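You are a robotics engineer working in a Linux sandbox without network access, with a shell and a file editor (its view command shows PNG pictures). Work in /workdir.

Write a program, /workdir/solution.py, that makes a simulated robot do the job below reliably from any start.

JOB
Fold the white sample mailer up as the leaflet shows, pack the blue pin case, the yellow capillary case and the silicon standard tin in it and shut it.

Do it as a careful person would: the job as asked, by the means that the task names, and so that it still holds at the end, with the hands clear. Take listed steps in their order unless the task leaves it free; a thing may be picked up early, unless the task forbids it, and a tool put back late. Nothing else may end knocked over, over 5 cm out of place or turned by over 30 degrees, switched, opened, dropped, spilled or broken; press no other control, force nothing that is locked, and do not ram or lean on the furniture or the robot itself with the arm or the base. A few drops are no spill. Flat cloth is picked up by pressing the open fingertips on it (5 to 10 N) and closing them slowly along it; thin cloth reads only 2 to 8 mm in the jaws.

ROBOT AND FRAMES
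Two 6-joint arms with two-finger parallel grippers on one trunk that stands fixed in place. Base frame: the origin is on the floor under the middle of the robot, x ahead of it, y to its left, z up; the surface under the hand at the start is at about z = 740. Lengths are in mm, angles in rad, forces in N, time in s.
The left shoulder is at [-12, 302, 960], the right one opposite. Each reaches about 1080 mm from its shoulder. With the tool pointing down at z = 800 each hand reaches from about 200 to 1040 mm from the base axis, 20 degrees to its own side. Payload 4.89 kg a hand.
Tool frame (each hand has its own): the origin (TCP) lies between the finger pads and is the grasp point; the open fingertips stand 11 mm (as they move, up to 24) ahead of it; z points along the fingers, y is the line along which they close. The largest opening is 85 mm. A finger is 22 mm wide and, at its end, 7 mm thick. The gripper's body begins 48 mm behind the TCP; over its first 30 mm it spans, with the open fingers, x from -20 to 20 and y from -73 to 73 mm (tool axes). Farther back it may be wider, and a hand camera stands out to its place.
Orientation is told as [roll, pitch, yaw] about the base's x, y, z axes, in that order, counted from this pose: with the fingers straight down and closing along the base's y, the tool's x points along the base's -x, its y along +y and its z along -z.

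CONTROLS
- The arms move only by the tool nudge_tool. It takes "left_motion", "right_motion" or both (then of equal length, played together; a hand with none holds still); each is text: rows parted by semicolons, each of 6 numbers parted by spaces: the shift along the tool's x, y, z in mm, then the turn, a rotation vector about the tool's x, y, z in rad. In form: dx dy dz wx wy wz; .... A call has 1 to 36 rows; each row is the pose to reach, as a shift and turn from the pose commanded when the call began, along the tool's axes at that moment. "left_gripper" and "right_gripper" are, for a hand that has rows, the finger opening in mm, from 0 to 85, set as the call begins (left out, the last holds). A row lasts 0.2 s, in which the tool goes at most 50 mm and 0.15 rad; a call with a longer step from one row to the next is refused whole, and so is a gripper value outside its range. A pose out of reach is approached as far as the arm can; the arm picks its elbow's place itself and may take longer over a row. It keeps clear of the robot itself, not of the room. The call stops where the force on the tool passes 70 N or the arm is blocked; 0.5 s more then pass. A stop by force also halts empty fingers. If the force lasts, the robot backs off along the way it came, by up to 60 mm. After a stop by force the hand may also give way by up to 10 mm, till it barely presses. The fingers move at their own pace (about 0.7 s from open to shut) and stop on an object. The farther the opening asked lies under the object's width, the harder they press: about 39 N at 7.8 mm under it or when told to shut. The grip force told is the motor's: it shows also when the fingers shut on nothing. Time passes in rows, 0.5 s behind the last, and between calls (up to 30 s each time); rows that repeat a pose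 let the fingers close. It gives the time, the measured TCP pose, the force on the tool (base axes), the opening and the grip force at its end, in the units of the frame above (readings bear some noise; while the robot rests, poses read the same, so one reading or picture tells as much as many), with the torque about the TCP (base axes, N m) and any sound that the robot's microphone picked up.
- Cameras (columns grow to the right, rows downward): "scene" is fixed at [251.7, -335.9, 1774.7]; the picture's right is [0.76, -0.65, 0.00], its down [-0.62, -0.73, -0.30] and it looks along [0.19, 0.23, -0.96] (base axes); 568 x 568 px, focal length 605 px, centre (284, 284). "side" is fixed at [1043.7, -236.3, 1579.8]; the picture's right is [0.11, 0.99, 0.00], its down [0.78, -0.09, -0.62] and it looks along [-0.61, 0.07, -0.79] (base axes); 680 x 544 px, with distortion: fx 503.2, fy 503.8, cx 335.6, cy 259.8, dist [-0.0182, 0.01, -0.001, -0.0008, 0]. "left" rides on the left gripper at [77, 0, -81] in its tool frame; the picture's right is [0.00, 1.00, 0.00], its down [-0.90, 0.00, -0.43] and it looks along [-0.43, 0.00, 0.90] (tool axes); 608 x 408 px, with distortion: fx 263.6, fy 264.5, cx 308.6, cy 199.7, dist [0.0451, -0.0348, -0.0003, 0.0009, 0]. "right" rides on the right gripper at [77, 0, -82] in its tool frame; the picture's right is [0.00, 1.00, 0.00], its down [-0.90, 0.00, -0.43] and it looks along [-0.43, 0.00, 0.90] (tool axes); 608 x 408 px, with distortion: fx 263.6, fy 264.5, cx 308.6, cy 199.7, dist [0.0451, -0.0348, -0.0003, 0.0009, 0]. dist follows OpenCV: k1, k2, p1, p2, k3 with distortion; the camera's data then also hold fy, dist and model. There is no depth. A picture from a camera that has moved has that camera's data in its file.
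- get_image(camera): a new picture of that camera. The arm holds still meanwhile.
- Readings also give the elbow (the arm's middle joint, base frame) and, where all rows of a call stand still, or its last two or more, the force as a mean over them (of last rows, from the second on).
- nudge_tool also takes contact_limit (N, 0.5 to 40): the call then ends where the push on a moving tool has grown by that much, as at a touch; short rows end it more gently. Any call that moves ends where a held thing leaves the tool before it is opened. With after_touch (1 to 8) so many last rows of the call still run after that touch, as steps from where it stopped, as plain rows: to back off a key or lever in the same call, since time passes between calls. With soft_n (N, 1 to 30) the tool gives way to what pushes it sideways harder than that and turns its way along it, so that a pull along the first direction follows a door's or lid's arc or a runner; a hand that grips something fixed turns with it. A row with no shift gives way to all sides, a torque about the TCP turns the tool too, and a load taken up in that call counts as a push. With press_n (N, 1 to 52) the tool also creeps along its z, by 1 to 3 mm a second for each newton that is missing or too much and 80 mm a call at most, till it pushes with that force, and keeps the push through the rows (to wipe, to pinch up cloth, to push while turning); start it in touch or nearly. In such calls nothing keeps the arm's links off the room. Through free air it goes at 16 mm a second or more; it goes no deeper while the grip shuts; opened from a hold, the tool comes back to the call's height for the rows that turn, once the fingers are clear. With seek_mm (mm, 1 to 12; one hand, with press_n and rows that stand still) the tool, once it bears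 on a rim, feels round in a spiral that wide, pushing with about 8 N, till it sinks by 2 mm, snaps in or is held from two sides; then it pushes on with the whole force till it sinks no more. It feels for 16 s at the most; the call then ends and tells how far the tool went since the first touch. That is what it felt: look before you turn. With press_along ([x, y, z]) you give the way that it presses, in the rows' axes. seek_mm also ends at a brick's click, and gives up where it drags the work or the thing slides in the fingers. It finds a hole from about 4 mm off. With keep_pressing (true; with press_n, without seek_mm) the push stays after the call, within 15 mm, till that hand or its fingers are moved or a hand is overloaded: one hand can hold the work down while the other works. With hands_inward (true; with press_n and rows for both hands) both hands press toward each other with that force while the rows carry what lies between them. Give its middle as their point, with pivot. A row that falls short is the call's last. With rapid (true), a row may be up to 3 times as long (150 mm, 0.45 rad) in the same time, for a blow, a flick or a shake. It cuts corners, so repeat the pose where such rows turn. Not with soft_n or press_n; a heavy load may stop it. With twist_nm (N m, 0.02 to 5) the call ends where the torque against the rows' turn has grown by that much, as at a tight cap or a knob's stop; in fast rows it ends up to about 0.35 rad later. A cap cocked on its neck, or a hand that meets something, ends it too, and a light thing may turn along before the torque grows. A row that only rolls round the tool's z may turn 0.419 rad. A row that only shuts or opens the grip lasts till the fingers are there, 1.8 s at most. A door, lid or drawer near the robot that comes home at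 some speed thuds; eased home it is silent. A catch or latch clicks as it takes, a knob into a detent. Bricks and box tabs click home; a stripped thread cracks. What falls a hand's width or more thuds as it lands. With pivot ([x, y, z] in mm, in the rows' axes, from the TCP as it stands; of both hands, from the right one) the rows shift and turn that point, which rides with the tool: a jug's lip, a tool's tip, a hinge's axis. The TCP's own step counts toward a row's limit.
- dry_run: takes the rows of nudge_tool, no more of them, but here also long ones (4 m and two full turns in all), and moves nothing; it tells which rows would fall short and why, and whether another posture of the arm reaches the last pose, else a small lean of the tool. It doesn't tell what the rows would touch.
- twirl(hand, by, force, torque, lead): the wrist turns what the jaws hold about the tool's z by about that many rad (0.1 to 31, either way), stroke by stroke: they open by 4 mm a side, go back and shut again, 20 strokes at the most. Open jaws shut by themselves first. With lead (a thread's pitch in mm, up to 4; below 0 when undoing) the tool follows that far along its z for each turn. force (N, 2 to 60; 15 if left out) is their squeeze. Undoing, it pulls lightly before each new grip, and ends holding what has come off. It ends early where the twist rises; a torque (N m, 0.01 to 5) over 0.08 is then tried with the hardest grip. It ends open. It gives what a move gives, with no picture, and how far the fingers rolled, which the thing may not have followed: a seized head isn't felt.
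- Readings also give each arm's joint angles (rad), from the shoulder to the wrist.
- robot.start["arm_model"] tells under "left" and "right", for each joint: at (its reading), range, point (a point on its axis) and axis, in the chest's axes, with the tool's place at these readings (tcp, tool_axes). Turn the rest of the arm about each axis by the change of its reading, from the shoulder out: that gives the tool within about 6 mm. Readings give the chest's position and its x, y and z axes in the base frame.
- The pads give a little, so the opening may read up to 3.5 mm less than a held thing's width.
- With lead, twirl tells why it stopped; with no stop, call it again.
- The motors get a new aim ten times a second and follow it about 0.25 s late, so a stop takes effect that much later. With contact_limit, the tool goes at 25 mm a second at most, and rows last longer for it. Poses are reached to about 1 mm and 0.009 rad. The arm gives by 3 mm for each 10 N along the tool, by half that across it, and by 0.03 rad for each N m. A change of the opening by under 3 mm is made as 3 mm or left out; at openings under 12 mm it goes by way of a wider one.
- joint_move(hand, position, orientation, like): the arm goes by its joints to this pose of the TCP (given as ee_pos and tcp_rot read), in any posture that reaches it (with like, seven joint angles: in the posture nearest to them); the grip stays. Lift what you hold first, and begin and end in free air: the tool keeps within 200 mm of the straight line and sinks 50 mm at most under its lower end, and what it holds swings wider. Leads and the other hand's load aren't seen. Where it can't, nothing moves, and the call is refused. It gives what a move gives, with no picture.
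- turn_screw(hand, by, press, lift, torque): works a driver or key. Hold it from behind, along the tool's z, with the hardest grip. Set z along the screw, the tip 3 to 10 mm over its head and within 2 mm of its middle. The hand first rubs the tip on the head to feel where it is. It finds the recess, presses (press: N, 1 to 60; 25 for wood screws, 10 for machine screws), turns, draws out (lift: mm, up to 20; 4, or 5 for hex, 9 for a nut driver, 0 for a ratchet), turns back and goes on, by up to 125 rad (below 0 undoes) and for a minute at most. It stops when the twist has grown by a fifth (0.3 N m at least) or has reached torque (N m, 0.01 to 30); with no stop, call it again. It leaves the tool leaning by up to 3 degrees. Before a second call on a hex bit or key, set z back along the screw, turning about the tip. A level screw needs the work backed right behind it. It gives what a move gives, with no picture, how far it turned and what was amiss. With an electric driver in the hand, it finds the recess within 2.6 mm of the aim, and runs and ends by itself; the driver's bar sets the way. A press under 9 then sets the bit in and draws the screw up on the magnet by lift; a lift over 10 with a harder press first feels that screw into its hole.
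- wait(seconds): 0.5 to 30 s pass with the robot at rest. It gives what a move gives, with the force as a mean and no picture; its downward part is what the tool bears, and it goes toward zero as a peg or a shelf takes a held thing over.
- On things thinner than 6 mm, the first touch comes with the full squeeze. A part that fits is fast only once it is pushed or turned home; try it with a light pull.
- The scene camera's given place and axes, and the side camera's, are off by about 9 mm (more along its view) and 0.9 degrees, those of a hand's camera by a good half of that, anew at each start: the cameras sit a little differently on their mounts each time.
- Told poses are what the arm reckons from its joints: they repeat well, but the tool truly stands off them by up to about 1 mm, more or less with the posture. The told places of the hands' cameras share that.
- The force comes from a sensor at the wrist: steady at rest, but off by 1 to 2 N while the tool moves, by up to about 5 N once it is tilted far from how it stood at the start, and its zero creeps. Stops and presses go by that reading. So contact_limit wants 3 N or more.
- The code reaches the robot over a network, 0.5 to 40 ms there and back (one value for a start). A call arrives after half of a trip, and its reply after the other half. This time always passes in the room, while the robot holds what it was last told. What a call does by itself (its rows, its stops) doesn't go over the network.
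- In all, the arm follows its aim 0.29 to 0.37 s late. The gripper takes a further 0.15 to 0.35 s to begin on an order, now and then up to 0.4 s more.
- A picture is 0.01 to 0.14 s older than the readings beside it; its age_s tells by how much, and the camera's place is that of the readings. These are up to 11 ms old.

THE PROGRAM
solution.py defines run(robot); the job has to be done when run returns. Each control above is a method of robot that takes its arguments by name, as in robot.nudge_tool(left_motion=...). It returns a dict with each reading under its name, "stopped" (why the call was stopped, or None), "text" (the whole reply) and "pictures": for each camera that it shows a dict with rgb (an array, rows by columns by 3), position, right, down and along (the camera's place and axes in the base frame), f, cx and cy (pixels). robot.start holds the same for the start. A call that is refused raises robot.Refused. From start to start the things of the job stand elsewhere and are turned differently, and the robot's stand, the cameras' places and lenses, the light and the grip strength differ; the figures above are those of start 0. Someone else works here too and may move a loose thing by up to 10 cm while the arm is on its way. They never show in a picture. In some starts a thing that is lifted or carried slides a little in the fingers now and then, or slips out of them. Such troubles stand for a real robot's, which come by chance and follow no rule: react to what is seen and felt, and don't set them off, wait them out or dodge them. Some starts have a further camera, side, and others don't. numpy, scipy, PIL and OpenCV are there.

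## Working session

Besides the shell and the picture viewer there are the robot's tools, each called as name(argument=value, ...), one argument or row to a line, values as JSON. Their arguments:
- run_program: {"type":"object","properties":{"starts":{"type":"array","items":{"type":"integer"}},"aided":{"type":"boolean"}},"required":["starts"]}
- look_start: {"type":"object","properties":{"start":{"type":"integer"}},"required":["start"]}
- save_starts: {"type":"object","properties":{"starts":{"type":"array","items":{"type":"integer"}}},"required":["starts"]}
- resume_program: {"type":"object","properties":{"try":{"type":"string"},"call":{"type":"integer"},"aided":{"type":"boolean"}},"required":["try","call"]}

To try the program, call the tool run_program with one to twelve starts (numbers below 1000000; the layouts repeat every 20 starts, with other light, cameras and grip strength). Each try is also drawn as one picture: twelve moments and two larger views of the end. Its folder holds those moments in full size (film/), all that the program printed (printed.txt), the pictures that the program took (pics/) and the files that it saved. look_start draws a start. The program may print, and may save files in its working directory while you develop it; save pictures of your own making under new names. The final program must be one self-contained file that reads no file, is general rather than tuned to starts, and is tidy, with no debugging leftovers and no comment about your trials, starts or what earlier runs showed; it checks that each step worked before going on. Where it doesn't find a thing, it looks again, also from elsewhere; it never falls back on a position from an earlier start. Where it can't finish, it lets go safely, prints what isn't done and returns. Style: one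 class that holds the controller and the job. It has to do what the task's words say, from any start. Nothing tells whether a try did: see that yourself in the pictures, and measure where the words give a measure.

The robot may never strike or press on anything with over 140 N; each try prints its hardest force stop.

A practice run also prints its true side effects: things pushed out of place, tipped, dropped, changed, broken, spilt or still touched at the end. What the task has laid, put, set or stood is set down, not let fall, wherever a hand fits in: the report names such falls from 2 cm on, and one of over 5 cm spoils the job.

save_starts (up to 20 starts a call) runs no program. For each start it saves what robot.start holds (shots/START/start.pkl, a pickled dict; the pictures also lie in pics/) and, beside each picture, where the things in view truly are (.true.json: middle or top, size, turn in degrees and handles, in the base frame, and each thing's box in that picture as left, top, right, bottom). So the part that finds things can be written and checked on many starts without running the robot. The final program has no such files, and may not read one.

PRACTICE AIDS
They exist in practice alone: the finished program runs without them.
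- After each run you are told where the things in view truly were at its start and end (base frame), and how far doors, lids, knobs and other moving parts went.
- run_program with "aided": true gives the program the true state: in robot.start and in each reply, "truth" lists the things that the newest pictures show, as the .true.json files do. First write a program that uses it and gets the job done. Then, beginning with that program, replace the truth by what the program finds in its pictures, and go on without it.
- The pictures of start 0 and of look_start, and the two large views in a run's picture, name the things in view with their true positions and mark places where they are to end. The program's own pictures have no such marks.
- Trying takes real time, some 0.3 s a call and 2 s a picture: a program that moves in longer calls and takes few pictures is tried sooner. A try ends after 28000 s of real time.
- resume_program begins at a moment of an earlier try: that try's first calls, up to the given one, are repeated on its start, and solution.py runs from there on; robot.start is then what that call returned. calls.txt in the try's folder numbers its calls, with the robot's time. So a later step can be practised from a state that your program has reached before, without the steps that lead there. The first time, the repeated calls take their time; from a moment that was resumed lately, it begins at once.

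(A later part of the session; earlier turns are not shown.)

```bash
cd /workdir && cat dev/core.py && cat dev/steps.py
```

```text
import numpy as np
import cv2
from scipy.spatial.transform import Rotation

HANDS = ('left', 'right')
HAND = {1: 'left', -1: 'right'}
DOWN = np.diag([-1.0, 1.0, -1.0])
UP = np.array([0.0, 0.0, 1.0])
TABLE = 740.0
CARD = 2.5


def unit(v):
    v = np.asarray(v, float)
    return v / np.linalg.norm(v)


def turn(axis, degrees):
    return Rotation.from_rotvec(np.asarray(axis, float) * np.radians(degrees)).as_matrix()


def tool(yaw=0.0, back=0.0, left=0.0):
    """Tool axes: turned by yaw, the wrist leaning toward +x and +y by so many degrees."""
    z = -unit([np.tan(np.radians(back)), np.tan(np.radians(left)), 1.0])
    tilt = Rotation.align_vectors([z], [-UP])[0].as_matrix()
    return tilt @ turn(UP, yaw) @ DOWN


def tip(opening):
    """Where the middle of the fingertips is, in tool axes."""
    return np.array([0.0, 0.0, np.interp(opening, [0, 15, 30, 45, 60, 72, 85], [24.3, 24.5, 23.9, 22.2, 19.0, 16.0, 11.2])])


def foremost(axes, direction):
    """The point of the tool that lies on a face which the shut fingertips push in a direction."""
    d = axes.T @ unit(direction)
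    return tip(0) + d * (11 * abs(d[0]) + 7 * abs(d[1]))


def swing(hinge, flat, toward, radius, angle):
    """Point on the outer face of a flap folded by angle, and the direction in which it goes on folding."""
    c, s = np.cos(np.radians(angle)), np.sin(np.radians(angle))
    flat, toward = np.asarray(flat, float), np.asarray(toward, float)
    normal = c * toward - s * flat
    return hinge + radius * (c * flat + s * toward) - CARD / 2 * normal, normal


class Core:
    def __init__(self, robot):
        self.robot = robot
        self.now = dict(robot.start)
        self.aim = {h: self.measured(h) for h in HANDS}
        self.holding = set()
        self.origin, self.axes = np.zeros(3), np.eye(3)

    def measured(self, hand):
        return (np.array(self.now[hand + '_ee_pos'], float),
                Rotation.from_euler('xyz', self.now[hand + '_tcp_rot']).as_matrix() @ DOWN)

    def force(self, hand):
        return self.axes.T @ np.array(self.now[hand + '_ft_force'], float)

    def at(self, point, axes, offset):
        """The TCP pose that puts a point of the tool on a point of the mailer's frame."""
        axes = self.axes @ axes
        return self.origin + self.axes @ np.asarray(point, float) - axes @ offset, axes

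    def where(self, hand, offset):
        p, axes = self.measured(hand)
        return self.axes.T @ (p + axes @ offset - self.origin)

    def move(self, paths, grip=None, step=40.0, **options):
        """Takes each hand through its poses; returns why it was stopped, if it was."""
        rows = {}
        for hand, poses in paths.items():
            rows[hand], (p0, r0) = [], self.aim[hand]
            for p1, r1 in poses:
                spin = Rotation.from_matrix(r0.T @ r1).as_rotvec()
                n = max(1, int(np.ceil(max(np.linalg.norm(p1 - p0) / step, np.linalg.norm(spin) / 0.14))))
                rows[hand] += [(p0 + (p1 - p0) * k / n, r0 @ Rotation.from_rotvec(spin * k / n).as_matrix()) for k in range(1, n + 1)]
                p0, r0 = p1, r1
        count = max(map(len, rows.values()))
        for first in range(0, count, 36):
            call = {hand + '_gripper': float(w) for hand, w in (grip or {}).items()}
            for hand, poses in rows.items():
                p0, r0 = self.aim[hand]
                part = [poses[min(k, len(poses) - 1)] for k in range(first, min(first + 36, count))]
                call[hand + '_motion'] = '; '.join(
                    ' '.join('%.4f' % v for v in [*r0.T @ (p - p0), *Rotation.from_matrix(r0.T @ r).as_rotvec()]) for p, r in part)
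                self.aim[hand] = part[-1]
            self.now.update(self.robot.nudge_tool(**call, **options))
            if self.now['stopped'] or 'press_n' in options:
                self.settle(*paths)
            if self.now['stopped']:
                return self.now['stopped']
        return None

    def settle(self, *hands):
        for hand in hands:
            self.aim[hand] = self.measured(hand)

    def travel(self, paths, grip=None):
        """A move through free air."""
        stopped = self.move(paths, grip)
        if stopped:
            print('STOP', stopped)
        for hand, poses in paths.items():
            e = np.linalg.norm(self.measured(hand)[0] - poses[-1][0])
            if e > 3: print('OFF', hand, round(e, 1), [l for l in self.now['text'].split('\n') if not l.startswith(('left', 'right', 'chest', 'clock'))])
        self.settle(*paths)

    def shifted(self, hand, by):
        p, axes = self.aim[hand]
        return p + self.axes @ np.asarray(by, float), axes

    def push(self, hand, poses, direction, newtons, **options):
        along = self.aim[hand][1].T @ self.axes @ unit(direction)
        return self.move({hand: poses}, press_n=newtons, press_along=[float(v) for v in along], **options)

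    def wait(self, seconds):
        self.now.update(self.robot.wait(seconds=seconds))


class Steps(Core):
    @property
    def heading(self):
        return np.degrees(np.arctan2(self.axes[1, 0], self.axes[0, 0]))

    def home(self, side):
        """A place high up on a hand's own side, from which its camera sees the mailer."""
        axes = tool()
        return self.origin + [-30, side * 230, 290] - axes @ tip(0), axes

    def park(self, *sides):
        paths = {}
        for side in sides:
            p, axes = self.aim[HAND[side]]
            end = self.home(side)
            paths[HAND[side]] = [(np.array([*(0.8 * p + 0.2 * end[0])[:2], max(p[2], TABLE + 220)]), axes), end]
        self.travel(paths)

    # ---- holding the card down

    def hold(self, hand, x, y, axes, opening, level=CARD, newtons=40):
        self.travel({hand: [self.at((x, y, z), axes, tip(opening)) for z in (170, level + 11)]}, {hand: opening})
        self.push(hand, [self.aim[hand]] * 5, -UP, newtons, keep_pressing=True)
        self.note('hold', hand)

    def hold_wall(self, hand, side):
        axes = tool(0, -5)
        self.travel({hand: [self.at((-5, side * 84.5, z), axes, tip(30)) for z in (140, 80, 40, 12)]}, {hand: 36})
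        self.move({hand: [self.aim[hand]] * 4}, {hand: 6})
        self.push(hand, [self.aim[hand]] * 5, -UP, 25, keep_pressing=True)
        self.note('hold', hand, self.now[hand + '_grasp_force'])

    def let_go(self, hand, height=130):
        p, axes = self.measured(hand)
        if self.now[hand + '_grip_width'] < 20:
            self.move({hand: [self.aim[hand]] * 4}, {hand: 36})
            print('opened', self.measured(hand)[0] - p)
            self.settle(hand)
        else:
            self.aim[hand] = (p - 12 * UP, axes)
        self.move({hand: [(p + 10 * UP, axes), (p + height * UP, axes)]})
        self.settle(hand)

    def raise_edge(self, hand, hinge, flat, radius, axes, facing, newtons, last=72):
        """Lifts a flap that lies flat, by the friction of a fingertip pressed against its edge."""
        flat, facing = np.asarray(flat, float), unit(facing)
        corner = foremost(axes, facing)
        start = hinge + flat * radius - facing * 7
        self.travel({hand: [self.at([*start[:2], z], axes, corner) for z in (60, 5)]}, {hand: 0})
        self.move({hand: [self.at([*start[:2], -5], axes, corner)]}, step=2, contact_limit=4)
        self.note('touch', hand, self.where(hand, corner))
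        self.push(hand, [self.aim[hand]] * 9, facing - 0.17 * UP, newtons)
        self.note('edge', hand, self.where(hand, corner))
        stages = last * np.array([0, 0.15, 0.4, 0.7, 1])
        for a0, a1 in zip(stages, stages[1:]):
            arc = [swing(hinge, flat, UP, radius, a)[0] for a in np.linspace(a0, a1, 2 + int(radius * np.radians(a1 - a0) / 3.5))]
            middle = np.radians((a0 + a1) / 2)
            self.push(hand, [self.shifted(hand, q - arc[0]) for q in arc[1:]], np.cos(middle) * facing - np.sin(middle) * UP, newtons)
            q = self.where(hand, corner) - hinge
            self.note('arc', hand, np.hypot(q @ flat, q[2]), np.degrees(np.arctan2(q[2], q @ flat)))
        self.move({hand: [self.shifted(hand, 12 * UP), self.shifted(hand, 12 * UP + flat * (15 + radius * (1 - np.cos(np.radians(last)))))]})
        self.settle(hand)

    def carry_edge(self, hand, hinge, flat, radius, axes, facing, newtons, last):
        """Lifts a flap that lies flat, by the friction of a fingertip pressed against its side."""
        flat, facing = np.asarray(flat, float), unit(facing)
        corner = foremost(axes, facing) + foremost(axes, -flat) - tip(0)
        start = hinge + flat * radius - facing * 6
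        self.travel({hand: [self.at([*start[:2], z], axes, corner) for z in (60, 5)]}, {hand: 0})
        self.move({hand: [self.at([*start[:2], -5], axes, corner)]}, step=2, contact_limit=4)
        self.note('touch', hand, self.where(hand, corner))
        self.push(hand, [self.aim[hand]] * 18, facing - 0.12 * UP, newtons)
        self.note('edge', hand, self.where(hand, corner))
        for a0, a1, rows in ((0, 12, 10), (12, last, 26), (last, last * 0.55, 10)):
            arc = [swing(hinge, flat, UP, radius, a)[0] for a in np.linspace(a0, a1, rows + 1)]
            self.push(hand, [self.shifted(hand, q - arc[0]) for q in arc[1:]], facing, newtons)
            self.note('arc', hand, self.where(hand, corner)); self.show('arc')
        self.move({hand: [self.shifted(hand, -facing * 20)]}, step=5)
        self.settle(hand)

    def follow(self, hand, path, step=25):
        return self.move({hand: [self.at(*pose[1:]) for pose in path]}, step=step)

    # ---- paths

    @staticmethod
    def front_wall_path(side, angles):
        hinge = np.array([-51.5, side * 40, CARD / 2])
        for angle in angles:
            lean = np.interp(angle, [100, 146], [22, 28])
            axes = tool(0, -lean, 0)
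            if angle + lean < 90:
                point = swing(hinge, (-1, 0, 0), UP, 68, angle)[0] + 13 * axes[:, 2]
            else:
                point = swing(hinge, (-1, 0, 0), UP, 55, angle)[0]
            yield angle, point, axes, tip(0) + [-11, 0, 0]

    @staticmethod
    def back_wall_path(side, angles):
        for angle in angles:
            lean = np.interp(angle, [65, 100, 120, 146], [22, 15, 25, 15])
            axes = tool(side * np.interp(angle, [30, 60], [19, 0]), lean, side * np.interp(angle, [10, 55, 120, 135], [0, 25, 25, 10]))
            hinge = np.array([51.5, side * np.interp(angle, [30, 60, 120, 126, 136], [104, 98, 98, 65, 30]), CARD / 2])
            radius = np.interp(angle, [4, 25, 60, 95, 120, 126, 136], [144, 134, 128, 124, 116, 106, 57])
            yield angle, swing(hinge, (1, 0, 0), UP, radius, angle)[0], axes, tip(0) + [11, 0, 0]

    @staticmethod
    def ear_path(side, end, wall, angles):
        """end: -1 for the front wall's ear, 1 for the back wall's."""
        rise = np.array([end * np.cos(np.radians(wall)), 0, np.sin(np.radians(wall))])
        inward = np.array([-end * rise[2], 0, end * rise[0]])
        hinge = np.array([end * 51.5, side * 84.7, CARD / 2]) + 14 * rise
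        for angle in angles:
            if end > 0:
                axes = tool(side * np.interp(angle, [45, 120], [-90, 0]), np.interp(angle, [-30, 0, 25, 50, 90, 160], [18, 12, -4, -16, -14, -18]),
                            side * np.interp(angle, [50, 90, 130, 160], [37, 27, 15, 8]))
                radius = np.interp(angle, [30, 90], [40, 33])
            else:
                axes = tool(0, np.interp(angle, [0, 60, 120], [-15, -10, 5]), side * np.interp(angle, [0, 60], [0, 12]))
                radius = np.interp(angle, [40, 80, 130, 168], [35, 31, 31, 35])
            point, normal = swing(hinge, (0, side, 0), inward, radius, angle)
            yield angle, point, axes, foremost(axes, normal)

    # ---- the steps

    def fold_front_wall(self):
        side = (1 if self.heading > 0 else -1) * (1 if abs(self.heading) < 38 else -1)
        hand, other = HAND[side], HAND[-side]
        self.hold(other, 28, side * 10, tool(0, 30), 85)
        self.travel({hand: [self.at((-135, side * 50, 130), tool(), tip(0))]}, {hand: 0})
        self.locate(hand)
        self.raise_edge(hand, np.array([-51.5, side * 40, CARD / 2]), (-1, 0, 0), 68, tool(), (1, 0, 0), 15, 66)
        self.locate(hand)
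        path = list(self.front_wall_path(side, np.linspace(21, 146, 18)))
        self.travel({hand: [self.at(path[0][1] + [-12, 0, z], *path[0][2:]) for z in (40, 0)]})
        self.follow(hand, path)
        self.wait(8)
        self.note('over', hand); self.show('over', other)
        self.follow(hand, self.front_wall_path(side, np.linspace(130, 65, 6)))
        self.settle(hand)
        self.park(side)
        self.let_go(other)
        self.park(-side)

    def fold_back_wall(self):
        side = 1 if self.heading > 25 else -1
        hand, other = HAND[side], HAND[-side]
        self.locate(other)
        self.hold(other, -10, -side * 18, tool(0, -12), 85)
        axes = tool(side * -90)
        self.travel({hand: [self.at((235, side * 110, 150), axes, tip(0))]}, {hand: 0})
        self.locate(hand)
        self.carry_edge(hand, np.array([51.5, side * 72, CARD / 2]), (1, 0, 0), 180, axes, (0, -side, 0), 6.5, 100)
        self.show('raised', other)
        path = list(self.back_wall_path(side, np.linspace(28, 146, 25)))
        self.travel({hand: [self.shifted(hand, (40, side * 90, 20)), self.at(path[0][1] + [35, side * 20, 70], *path[0][2:]), self.at(path[0][1] + [25, 0, 0], *path[0][2:])]})
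        self.let_go(other, 150)
        self.locate(other)
        self.hold(other, 0, -side * 195, tool(side * 60), 60)
        self.locate(hand)
        self.follow(hand, self.back_wall_path(side, np.linspace(28, 146, 25)))
        self.wait(8)
        self.note('over', hand); self.show('over', other)
        self.follow(hand, self.back_wall_path(side, np.linspace(140, 70, 12)))
        self.settle(hand)
        self.travel({hand: [self.shifted(hand, (0, side * 90, 30))]})
        self.let_go(other, 150)
        self.park(1, -1)

    def fold_ears(self, side):
        hand, other = HAND[side], HAND[-side]
        self.locate(other)
        self.hold(other, 30, -side * 75, tool(0, -8), 85)
        for end in (1, -1):
            self.locate(hand)
            path = list(self.ear_path(side, end, 85, np.linspace(-30, 160 if end > 0 else 165, 16)))
            _, point, axes, offset = path[0]
            above = ([45, side * 25, 160], [20, side * 10, 50]) if end > 0 else ([-15, side * 10, 130], [-10, side * 5, 40])
            self.travel({hand: [self.at(point + shift, axes, offset) for shift in (*above, 0)]}, {hand: 0})
            self.follow(hand, path[1:])
            self.wait(2)
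            self.note('over', hand); self.show('over', other)
            self.follow(hand, path[-3:6:-2])
            self.settle(hand)
            self.travel({hand: [self.shifted(hand, (-10 * (end > 0), side * 15, 30)), self.shifted(hand, (-30 * (end > 0), side * 40, 110))]})
            if end > 0:
                self.travel({hand: [self.at((-50, side * 150, 150), tool(), tip(0))]})
            self.show('ear', hand)
        if side > 0:
            self.set_walls(side)
        self.let_go(other, 150)
        self.park(1, -1)

    def set_walls(self, side):
        hand = HAND[side]
        axes = tool(0, -10, side * 10)
        self.travel({hand: [self.at((x, side * 65, z), axes, foremost(axes, (1, 0, 0))) for x, z in ((-100, 130), (-90, 55), (-70, 55), (-52, 55), (-70, 55), (-85, 55), (-90, 130))]})
        self.show('front', hand)
        axes = tool(0, 0, side * 12)
        self.travel({hand: [self.at((x, side * y, z), axes, foremost(axes, (-1, 0, 0))) for x, y, z in
                            ((-20, 175, 170), (120, 175, 170), (120, 122, 125), (85, 122, 125), (58, 122, 125), (85, 122, 125), (100, 175, 160))]})
        self.show('back', hand)

    def fold_side(self, side):
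        hand, other = HAND[side], HAND[-side]
        self.locate(other)
        self.hold(other, -8, -side * 0, tool(0, -8), 85)
        self.travel({hand: [self.at((-60, side * 215, 150), tool(), tip(0))]}, {hand: 0})
        self.locate(hand)
        self.carry_edge(hand, np.array([-46, side * 88, CARD / 2]), (0, side, 0), 122, tool(), (1, 0, 0), 5.5, 78)
        self.travel({hand: [self.shifted(hand, (-5, side * 30, 40))]})
        self.show('raised', hand)
        self.let_go(other, 110)
        if side < 0:
            self.hold(other, -8, -side * 75, tool(0, -8), 85)
        else:
            self.hold_wall(other, -side)
        self.locate(hand)
        self.crease_wall_top(side)
        self.roll(side)
        self.click(side)
        self.let_go(other, 150)
        self.park(1, -1)

    def crease_wall_top(self, side):
        hand = HAND[side]
        way = [(88 + r * np.cos(a), r * np.sin(a), 20) for r, a in zip((130, 115, 98, 90, 88), np.radians((20, 35, 50, 62, 74)))]
        way += [(98, 87, 20), (90, 87, 16), (80, 85, 10), (73, 78, 4), (71, 70, 0), (71, 63, 0), (71, 59, 0)]
        poses = [self.at((0, side * y, z), tool(0, 0, side * lean), tip(0)) for y, z, lean in way]
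        self.travel({hand: [self.at((0, side * 240, z), tool(0, 0, side * 20), tip(0)) for z in (130, 45)]}, {hand: 0})
        self.move({hand: poses[:6]}, step=14)
        self.move({hand: poses[6:]}, step=5)
        self.note('top', hand); self.show('top', hand)
        self.move({hand: poses[-2:2:-1]}, step=10)
        self.travel({hand: [self.shifted(hand, (0, side * 10, 40))]})
        self.show('free', hand)

    def roll(self, side):
        hand = HAND[side]
        axes, lead = tool(0, 0, side * 15), tip(45) + [0, -side * 29.5, 0]
        way = [(150, 75), (125, 82), (100, 85), (78, 81), (62, 73), (56, 64)]
        self.travel({hand: [self.at((0, side * 155, z), axes, lead) for z in (125, 75)]}, {hand: 45})
        self.move({hand: [self.at((0, side * y, z), axes, lead) for y, z in way]}, step=8)
        self.note('over', hand); self.show('over', hand)
        pad = lambda y, z, opening=34, lean=0: self.at((0, side * y, z), tool(0, 0, side * lean), tip(opening) + [0, -side * opening / 2, 0])
        self.move({hand: [pad(62, 48, 37, 8)] * 3}, {hand: 37}, step=5)
        self.move({hand: [pad(58, 34), pad(57, 16)]}, {hand: 34}, step=5)
        for y, z in ((66, 17), (74, 19), (81, 21), (87, 21), (87, 12)):
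            self.move({hand: [pad(y, z)]}, step=2)
            self.note('push', hand); self.show('push', hand)
        self.move({hand: [pad(80, 12), pad(72, 14)]}, step=2)
        self.travel({hand: [pad(70, 95)]})
        self.show('free', hand)

    def click(self, side):
        hand = HAND[side]
        self.travel({hand: [self.at((0, side * 84, z), tool(), tip(0)) for z in (95, 92, 89, 86, 82)]}, {hand: 0})
        self.move({hand: [self.at((0, side * 84, 64), tool(), tip(0))]}, step=3)
        self.note('press', hand); self.show('press', hand)
        self.travel({hand: [self.at((0, side * 84, z), tool(), tip(0)) for z in (75, 140)]})

    # ---- the lid

    @staticmethod
    def lid(angle):
        """The lid's hinge, the direction in which it runs and the direction in which it shuts."""
        c, s = np.cos(np.radians(angle)), np.sin(np.radians(angle))
        return np.array([52.7, 0, 69.25]), np.array([-s, 0, c]), np.array([-c, 0, -s])

    def open_lid(self, side):
        hand, axes = HAND[side], tool()
        path = []
        for angle in np.linspace(8, -54, 12):
            hinge, along, inward = self.lid(angle)
            path.append(self.at(hinge + 146 * along + [0, side * 42, 0] + inward * CARD / 2, axes, tip(0) + [-11, 0, 0]))
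        self.travel({hand: [self.at((-20, side * 70, 215), axes, tip(0)), path[0]]}, {hand: 0})
        self.move({hand: path}, step=15)
        self.note('back', hand); self.show('back', hand)
        self.move({hand: path[-2:3:-1]}, step=15)
        self.travel({hand: [self.shifted(hand, (-10, 0, 50))]})
        self.show('free', hand)

    # ---- packing

    def pack(self, name, side, width, x, y, level, yaw, lean, ahead, depth):
        hand = HAND[side]
        self.look(hand); self.look('scene')
        t = self.T[name]
        goal = tool(yaw, lean)
        want = self.heading + yaw
        turned = want if 'tin' in name else want + (t['yaw'] - want + 90) % 180 - 90
        axes = turn(UP, turned - yaw) @ goal
        centre = np.array([*t['centre'][:2], TABLE + 24 - depth])
        grasp = centre + ahead * unit(axes[:, 0] * [1, 1, 0]) - axes @ tip(width)
        self.travel({hand: [(grasp + 120 * UP, axes), (grasp + 30 * UP, axes)]}, {hand: width + 20})
        self.look(hand)
        self.move({hand: [(grasp, axes)]}, step=10)
        self.move({hand: [self.aim[hand]] * 4}, {hand: width - 5})
        self.note('grip', hand, self.now[hand + '_grasp_force'])
        self.travel({hand: [(grasp + 150 * UP, axes)]})
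        spot = np.array([x, y, level + 16 - depth]) + ahead * unit(goal[:, 0] * [1, 1, 0])
        self.travel({hand: [self.at(spot + shift, goal, tip(width)) for shift in ([-25, 0, 150], [-15, 0, 90], [0, 0, 60], [0, 0, 10])]})
        self.note('above', hand); self.show('above', hand)
        self.move({hand: [self.at(spot - 3 * UP, goal, tip(width))]}, step=3, contact_limit=3.5)
        self.note('down', hand, self.where(hand, tip(width)) - spot)
        self.move({hand: [self.aim[hand]] * 4}, {hand: width + 6})
        self.move({hand: [self.at(spot + shift, goal, tip(width)) for shift in ([0, 0, 8], [0, 0, 20], [0, 0, 60])]}, step=20)
        if 'tin' in name:
            axes = tool(0, lean)
            self.travel({hand: [self.at((x, y - 42, z), axes, tip(0)) for z in (65, 60, 55, 7)]}, {hand: 0})
            self.move({hand: [self.at((x, 45 - 21 - 12, 7), axes, tip(0))]}, step=8)
            self.travel({hand: [self.at((x, 4, z), axes, tip(0)) for z in (9, 65)]})
        self.travel({hand: [self.shifted(hand, (-25, 0, 80))]})
        self.show('placed', hand)
        self.park(side)
        self.look(hand); print(self.axes.T @ (np.array(self.T[name]['centre']) - self.origin), self.T[name])

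    def pack_all(self):
        self.pack('silicon standard tin', 1, 42, 18, 10, CARD, 0, -10, 0, 11)
        self.locate('right')
        self.pack('blue pin case', -1, 50, 3, -11, CARD, 0, 0, 10, 12)
        self.locate('right')
        self.pack('yellow capillary case', -1, 30, 0, 0, CARD + 16, -90, 0, 0, 7)
```

```bash
cd /workdir && cat dev/devrun.py dev/mk.sh dev/sheet.py dev/tools.py && tail -20 solution.py
```

```text
def print(*a):
    with open('log.txt', 'a') as f: f.write(' '.join(map(str, a)) + '\n')


class Ear:
    def __init__(self, robot): self.r = robot; self.start = robot.start; self.Refused = robot.Refused
    def __getattr__(self, name):
        def call(**k):
            reply = getattr(self.r, name)(**k)
            odd = [l for l in reply.get('text', '').split('\n') if l.strip() and not l.startswith(('left_', 'right_', 'chest', 'clock')) and 'joints allow' not in l]
            if odd and name != 'get_image': print('     >', ' | '.join(odd)[:230])
            return reply
        return call


class Dev(Steps):
    T = {}
    def __init__(self, robot): super().__init__(Ear(robot))
    def look(self, cam):
        reply = self.robot.get_image(camera=cam)
        for t in reply.get('truth', []):
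            self.T[t['name'].replace('white sample mailer', 'M')] = dict(t, when=self.now['clock'])
        return reply['pictures'][cam]

    def fresh(self):
        return {k: v for k, v in self.T.items() if v['when'] == self.now['clock']}

    def locate(self, cam):
        self.look(cam)
        for c in ('scene', 'left', 'right'):
            if 'M' not in self.fresh(): self.look(c)
        m = self.T['M']
        self.origin, self.axes = np.array([*m['centre'][:2], TABLE]), turn(UP, m['yaw'] + 90)
        self.report('loc')

    def report(self, tag):
        T = self.fresh(); m = T.get('M', {})
        short = lambda k: ''.join(w[0] if w in ('left', 'right', 'wall') else w[:3].title() for w in k[2:].split())
        print('%s t=%.0f' % (tag, self.now['clock']), m.get('centre'), m.get('yaw'), m.get('tilt') or '', ' '.join('%s=%.0f' % (short(k), v['now']) for k, v in sorted(T.items()) if 'now' in v and abs(v['now']) > 1.5))

    def show(self, tag, *cams):
        for c in cams: self.look(c)
        self.look('scene')
        self.report(' ' + tag)

    def note(self, tag, hand, *values):
        import re
        np.set_printoptions(suppress=True)
        sound = re.findall(r'[^.\n]*(?:click|thud|crack|sound)[^.\n]*', self.now['text'])
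        print('  ', tag, hand[0], 'F', np.round(self.force(hand), 1), 'w %.1f' % self.now[hand + '_grip_width'], *[np.round(v, 1) for v in values], *sound)

#!/bin/bash
# usage: mk.sh 'stage; stage'
cd /workdir
{ cat dev/core.py dev/steps.py dev/devrun.py; echo "def run(robot):"; echo "    j = Dev(robot); j.locate('scene')"; echo "$1" | sed 's/^/    /'; } > solution.py
python3 -c "import solution"
import sys,cv2,numpy as np,glob
# sheet.py run name[:x0,y0,x1,y1] ...  -> /tmp/s.png
run=glob.glob('/workdir/runs/'+sys.argv[1]+'*')[0]; ims=[]; H=int(sys.argv[2]); cols=int(sys.argv[3])
for a in sys.argv[4:]:
    n,*c=a.split(':'); f=sorted(glob.glob(f'{run}/pics/{n}*.png'))[0]; im=cv2.imread(f)
    if c: x0,y0,x1,y1=map(int,c[0].split(',')); im=im[y0:y1,x0:x1]
    im=cv2.resize(im,None,fx=H/im.shape[0],fy=H/im.shape[0],interpolation=cv2.INTER_CUBIC); cv2.putText(im,f.split('/')[-1][:-4],(4,14),0,0.5,(0,255,255),1); ims.append(im)
W=max(i.shape[1] for i in ims); ims=[np.pad(i,((0,0),(0,W-i.shape[1]),(0,0))) for i in ims]
while len(ims)%cols: ims.append(ims[0]*0)
cv2.imwrite('/tmp/s.png',np.vstack([np.hstack(ims[k:k+cols]) for k in range(0,len(ims),cols)]))
import numpy as np, cv2, json, glob, os
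def loadpic(path):
    d=json.load(open(path.replace('.png','.json'))); d={k:(np.array(v) if isinstance(v,list) else v) for k,v in d.items()}
    d['rgb']=cv2.imread(path)[:,:,::-1].copy(); return d
def project(pic,P):
    P=np.asarray(P,float); d=P-pic['position']
    z=d@pic['along']; x=(d@pic['right'])/z; y=(d@pic['down'])/z
    if 'dist' in pic:
        k1,k2,p1,p2,k3=pic['dist']; r2=np.minimum(x*x+y*y,2.5); k=1+k1*r2+k2*r2**2+k3*r2**3
        x,y=x*k+2*p1*x*y+p2*(r2+2*x*x), y*k+p1*(r2+2*y*y)+2*p2*x*y
    return np.stack([pic['f']*x+pic['cx'],pic.get('fy',pic['f'])*y+pic['cy']],-1)
def ortho(pic,c,ang,xr,yr,z,res):
    X=np.arange(xr[1],xr[0],-res); Y=np.arange(yr[1],yr[0],-res); XX,YY=np.meshgrid(X,Y,indexing='ij')
    ca,sa=np.cos(ang),np.sin(ang)
    P=np.stack([c[0]+ca*XX-sa*YY,c[1]+sa*XX+ca*YY,XX*0+z],-1); uv=project(pic,P).astype(np.float32)
    return cv2.remap(pic['rgb'],uv[...,0],uv[...,1],cv2.INTER_CUBIC)

    def report(self, tag):
        T = self.fresh(); m = T.get('M', {})
        short = lambda k: ''.join(w[0] if w in ('left', 'right', 'wall') else w[:3].title() for w in k[2:].split())
        print('%s t=%.0f' % (tag, self.now['clock']), m.get('centre'), m.get('yaw'), m.get('tilt') or '', ' '.join('%s=%.0f' % (short(k), v['now']) for k, v in sorted(T.items()) if 'now' in v and abs(v['now']) > 1.5))

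    def show(self, tag, *cams):
        for c in cams: self.look(c)
        self.look('scene')
        self.report(' ' + tag)

    def note(self, tag, hand, *values):
        import re
        np.set_printoptions(suppress=True)
        sound = re.findall(r'[^.\n]*(?:click|thud|crack|sound)[^.\n]*', self.now['text'])
        print('  ', tag, hand[0], 'F', np.round(self.force(hand), 1), 'w %.1f' % self.now[hand + '_grip_width'], *[np.round(v, 1) for v in values], *sound)

def run(robot):
    j = Dev(robot); j.locate('scene')
    j.open_lid(1); j.let_go('right',150); j.park(1,-1); j.locate('left'); j.pack_all(); j.locate('left')
```

resume_program(
  try="032_start12",
  call=285,
  aided=true,
)

```text
start 12: the program ran to its end; ended at 439 s after 73 calls; force stops 0; side effects: none; picture: runs/033_start12/film.png
truly, at the start (base frame, mm): white sample mailer middle [466.0, 17.0, 741.0], turned -90.0 degrees; blue pin case middle [616.0, -293.0, 756.0], turned -92.0 degrees; white sample mailer inside top [470.0, 17.0, 743.0], turned -90.0 degrees; yellow capillary case middle [536.0, -290.0, 756.0], turned -92.0 degrees; silicon standard tin middle [590.0, 328.0, 756.0], turned 141.0 degrees; dispatch board middle [571.0, -291.0, 744.0], turned -92.0 degrees; lint-free cloth middle [716.0, -548.0, 851.0], its own corners [[811.0, -612.0, 851.0], [781.0, -458.0, 852.0], [626.0, -486.0, 853.0], [657.0, -640.0, 851.0]], 100% lying open; white sample mailer left lid wing middle [634.0, 120.0, 741.0], turned to 0.0 degrees (shut 90.0, open 0.0); white sample mailer left back ear middle [549.0, 125.0, 741.0], turned to 0.0 degrees (shut 90.0, open 0.0); standards board middle [597.0, 336.0, 744.0], turned 141.0 degrees; white sample mailer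 right inner wall middle [468.0, -179.0, 741.0], turned to -0.0 degrees (shut 90.0, open 0.0); white sample mailer left inner wall middle [464.0, 213.0, 741.0], turned to -0.0 degrees (shut 90.0, open 0.0); white sample mailer left wall top middle [465.0, 177.0, 741.0], turned to -0.0 degrees (shut 90.0, open 0.0); white sample mailer left outer wall middle [465.0, 139.0, 741.0], turned to -0.0 degrees (shut 90.0, open 0.0); white sample mailer right wall top middle [468.0, -143.0, 741.0], turned to -0.0 degrees (shut 90.0, open 0.0); white sample mailer lid middle [636.0, 18.0, 741.0], turned to -0.0 degrees (shut 90.0, open 0.0)
truly, at the end (base frame, mm): white sample mailer middle [473.0, 24.0, 741.0], turned -87.0 degrees; blue pin case middle [477.0, 12.0, 751.0], turned -177.0 degrees; white sample mailer inside top [477.0, 24.0, 743.0], turned -87.0 degrees; yellow capillary case middle [473.0, 23.0, 767.0], turned -87.0 degrees; silicon standard tin middle [489.0, 68.0, 751.0], turned 132.0 degrees; white sample mailer left lid wing middle [540.0, 129.0, 855.0], turned to 0.2 degrees (shut 90.0, open 0.0); white sample mailer right lid wing middle [549.0, -75.0, 855.0], turned to 1.4 degrees (shut 90.0, open 0.0); white sample mailer left wall top middle [469.0, 109.0, 809.0], turned to 94.8 degrees (shut 90.0, open 0.0); white sample mailer right wall top middle [477.0, -61.0, 809.0], turned to 93.8 degrees (shut 90.0, open 0.0); white sample mailer tuck flap middle [577.0, 29.0, 929.0], turned to -1.5 degrees (shut 90.0, open 0.0); white sample mailer left outer wall middle [469.0, 112.0, 776.0], turned to 89.6 degrees (shut 90.0, open 0.0); white sample mailer right outer wall middle [478.0, -65.0, 776.0], turned to 89.6 degrees (shut 90.0, open 0.0);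 white sample mailer left inner wall middle [469.0, 105.0, 776.0], turned to 84.6 degrees (shut 90.0, open 0.0); white sample mailer right inner wall middle [477.0, -58.0, 776.0], turned to 85.6 degrees (shut 90.0, open 0.0); white sample mailer lid middle [545.0, 27.0, 856.0], turned to -22.0 degrees (shut 90.0, open 0.0); white sample mailer right back ear middle [507.0, -60.0, 774.0], turned to 89.4 degrees (shut 90.0, open 0.0)
truly, parts that move: white sample mailer left lid wing turns from 90 (shut) to 0 (open) degrees: 0 at the start, 0 to 3.4 on the way, 0.2 at the end; white sample mailer left back ear turns from 90 (shut) to 0 (open) degrees: 0 at the start, 0 to 90.1 on the way, 89.4 at the end; white sample mailer right inner wall turns from 90 (shut) to 0 (open) degrees: -0 at the start, -0 to 86 on the way, 85.6 at the end; white sample mailer left inner wall turns from 90 (shut) to 0 (open) degrees: -0 at the start, -0 to 110 on the way, 84.6 at the end; white sample mailer left wall top turns from 90 (shut) to 0 (open) degrees: -0 at the start, -0 to 100.6 on the way, 94.8 at the end; white sample mailer left outer wall turns from 90 (shut) to 0 (open) degrees: -0 at the start, -0 to 90.4 on the way, 89.6 at the end; white sample mailer right wall top turns from 90 (shut) to 0 (open) degrees: -0 at the start, -0 to 94.9 on the way, 93.8 at the end; white sample mailer lid turns from 90 (shut) to 0 (open) degrees: -0 at the start, -48.6 to 0.7 on the way, -22 at the end
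```

```bash
cd /workdir && cat runs/$(ls runs|tail -1)/log.txt; ls runs/$(ls runs|tail -1)/pics
```

```text
loc t=361 [474.0, 20.0, 742.0] -87.0  Bacw=89 Frow=89 lwTop=95 rFroEar=89 rInnw=86 rOutw=90 rwTop=95
   back l F [-1.6  0.1 -0.6] w 0.0
 back t=365 [474.0, 20.0, 742.0] -87.0  Bacw=87 Frow=89 Lid=-49 rBacEar=89 rFroEar=89 rInnw=86 rOutw=90 rwTop=95 TucFla=-4
 free t=368 [474.0, 20.0, 742.0] -87.0  Bacw=89 Frow=89 lInnw=85 Lid=-22 rBacEar=89 rFroEar=89 rInnw=86 rOutw=90 rwTop=95
opened [ 0.5 -1.7 -4.2]
loc t=374 [473.0, 22.0, 742.0] -87.0  lFroEar=90 lInnw=85 lOutw=90 lwTop=95 Lid=-22 rFroEar=89 rOutw=90 rwTop=94
   grip l F [0.2 1.2 1.2] w 42.3 17.4
   above l F [-0.5  0.2 -1.2] w 42.3
 above t=385 [473.0, 22.0, 742.0] -87.0  Bacw=89 Frow=89 lBacEar=89 lFroEar=90 lInnw=85 lOutw=90 lwTop=95 Lid=-22 rInnw=86 rOutw=90 rwTop=94
     > stopped in row 5 (left hand): the force on the tool changed by as much as was asked; the commanded pose now lies on the row's line, as far along as the tool got
   down l F [-1.1 -0.3  0. ] w 42.3 [-0.2 -0.2  1.1]
 placed t=396 [473.0, 24.0, 742.0] -87.0  Bacw=89 Frow=89 lFroEar=90 lInnw=85 lwTop=95 Lid=-22 rInnw=86 rwTop=94
[18.38552654 45.0995833  11.        ] {'name': 'silicon standard tin', 'centre': [489.0, 68.0, 751.0], 'size': [43.0, 42.0, 16.0], 'yaw': 132.0, 'tilt': 0, 'foot_top_z': [743.0, 759.0], 'when': 398.0}
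loc t=398 [473.0, 24.0, 742.0] -87.0  lFroEar=90 lInnw=85 lOutw=90 lwTop=95 Lid=-22 rBacEar=89 rFroEar=89 rInnw=86 rOutw=90 rwTop=94
   grip r F [2.  5.1 0.9] w 49.9 17.9
   above r F [1.1 0.5 0.1] w 49.9
 above t=410 [473.0, 24.0, 742.0] -87.0  Bacw=89 Frow=89 lFroEar=90 lInnw=85 lOutw=90 lwTop=95 rBacEar=89 rFroEar=89 rInnw=86 rOutw=90 rwTop=94
     > stopped in row 5 (right hand): the force on the tool changed by as much as was asked; the commanded pose now lies on the row's line, as far along as the tool got
   down r F [ 0.6 -0.   0.4] w 49.9 [0.6 0.  1.1]
 placed t=416 [473.0, 24.0, 741.0] -87.0  Bacw=89 Frow=89 lInnw=85 lwTop=95 Lid=-22 rInnw=86 rOutw=90 rwTop=94
[  3.36648666 -12.19289824  11.        ] {'name': 'blue pin case', 'centre': [477.0, 12.0, 751.0], 'size': [80.0, 50.0, 16.0], 'yaw': -177.0, 'tilt': 0, 'foot_top_z': [743.0, 759.0], 'when': 417.9}
loc t=418 [473.0, 24.0, 741.0] -87.0  lInnw=85 lOutw=90 lwTop=95 Lid=-22 rBacEar=89 rInnw=86 rOutw=90 rwTop=94
   grip r F [0.8 0.4 0.5] w 29.9 19.7
   above r F [0.  0.2 0.8] w 29.9
 above t=430 [473.0, 24.0, 741.0] -87.0  Bacw=89 Frow=89 lFroEar=90 lInnw=85 lOutw=90 lwTop=95 Lid=-22 rBacEar=89 rInnw=86 rOutw=90 rwTop=94
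     > stopped in row 5 (right hand): the force on the tool changed by as much as was asked; the commanded pose now lies on the row's line, as far along as the tool got
   down r F [0.8 0.5 1.4] w 29.9 [ 0.4 -0.2  0.8]
 placed t=436 [473.0, 24.0, 741.0] -87.0  Bacw=89 Frow=89 lInnw=85 lwTop=95 Lid=-22 rFroEar=89 rInnw=86 rwTop=94
[-0.05233596 -0.99862953 27.        ] {'name': 'yellow capillary case', 'centre': [473.0, 23.0, 767.0], 'size': [100.0, 30.0, 16.0], 'yaw': -87.0, 'tilt': 0, 'foot_top_z': [759.0, 775.0], 'when': 439.1}
loc t=439 [473.0, 24.0, 741.0] -87.0  lInnw=85 lOutw=90 lwTop=95 Lid=-22 rBacEar=89 rInnw=86 rOutw=90 rwTop=94
333_scene.json
333_scene.png
336_left.json
336_left.png
337_scene.json
337_scene.png
340_left.json
340_left.png
341_scene.json
341_scene.png
345_left.json
345_left.png
346_left.json
346_left.png
347_scene.json
347_scene.png
349_left.json
349_left.png
354_left.json
354_left.png
355_scene.json
355_scene.png
363_left.json
363_left.png
364_scene.json
364_scene.png
366_left.json
366_left.png
367_right.json
367_right.png
368_right.json
368_right.png
369_scene.json
369_scene.png
371_right.json
371_right.png
376_right.json
376_right.png
377_scene.json
377_scene.png
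382_right.json
382_right.png
383_scene.json
383_scene.png
385_right.json
385_right.png
386_right.json
386_right.png
387_right.json
387_right.png
388_scene.json
388_scene.png
390_right.json
390_right.png
395_right.json
395_right.png
396_scene.json
396_scene.png
401_right.json
401_right.png
402_scene.json
402_scene.png
404_right.json
404_right.png
405_left.json
405_left.png
```

```bash
cd /workdir && python3 dev/sheet.py 033 400 2 405_left 404_right 402_scene:150,100,450,400 390_right; tail -5 runs/033_start12/calls.txt | cut -c1-200
```

```text
354 435.9 s get_image
355 435.9 s get_image
356 439.1 s nudge_tool
357 439.1 s get_image
358 439.2 s get_image
```

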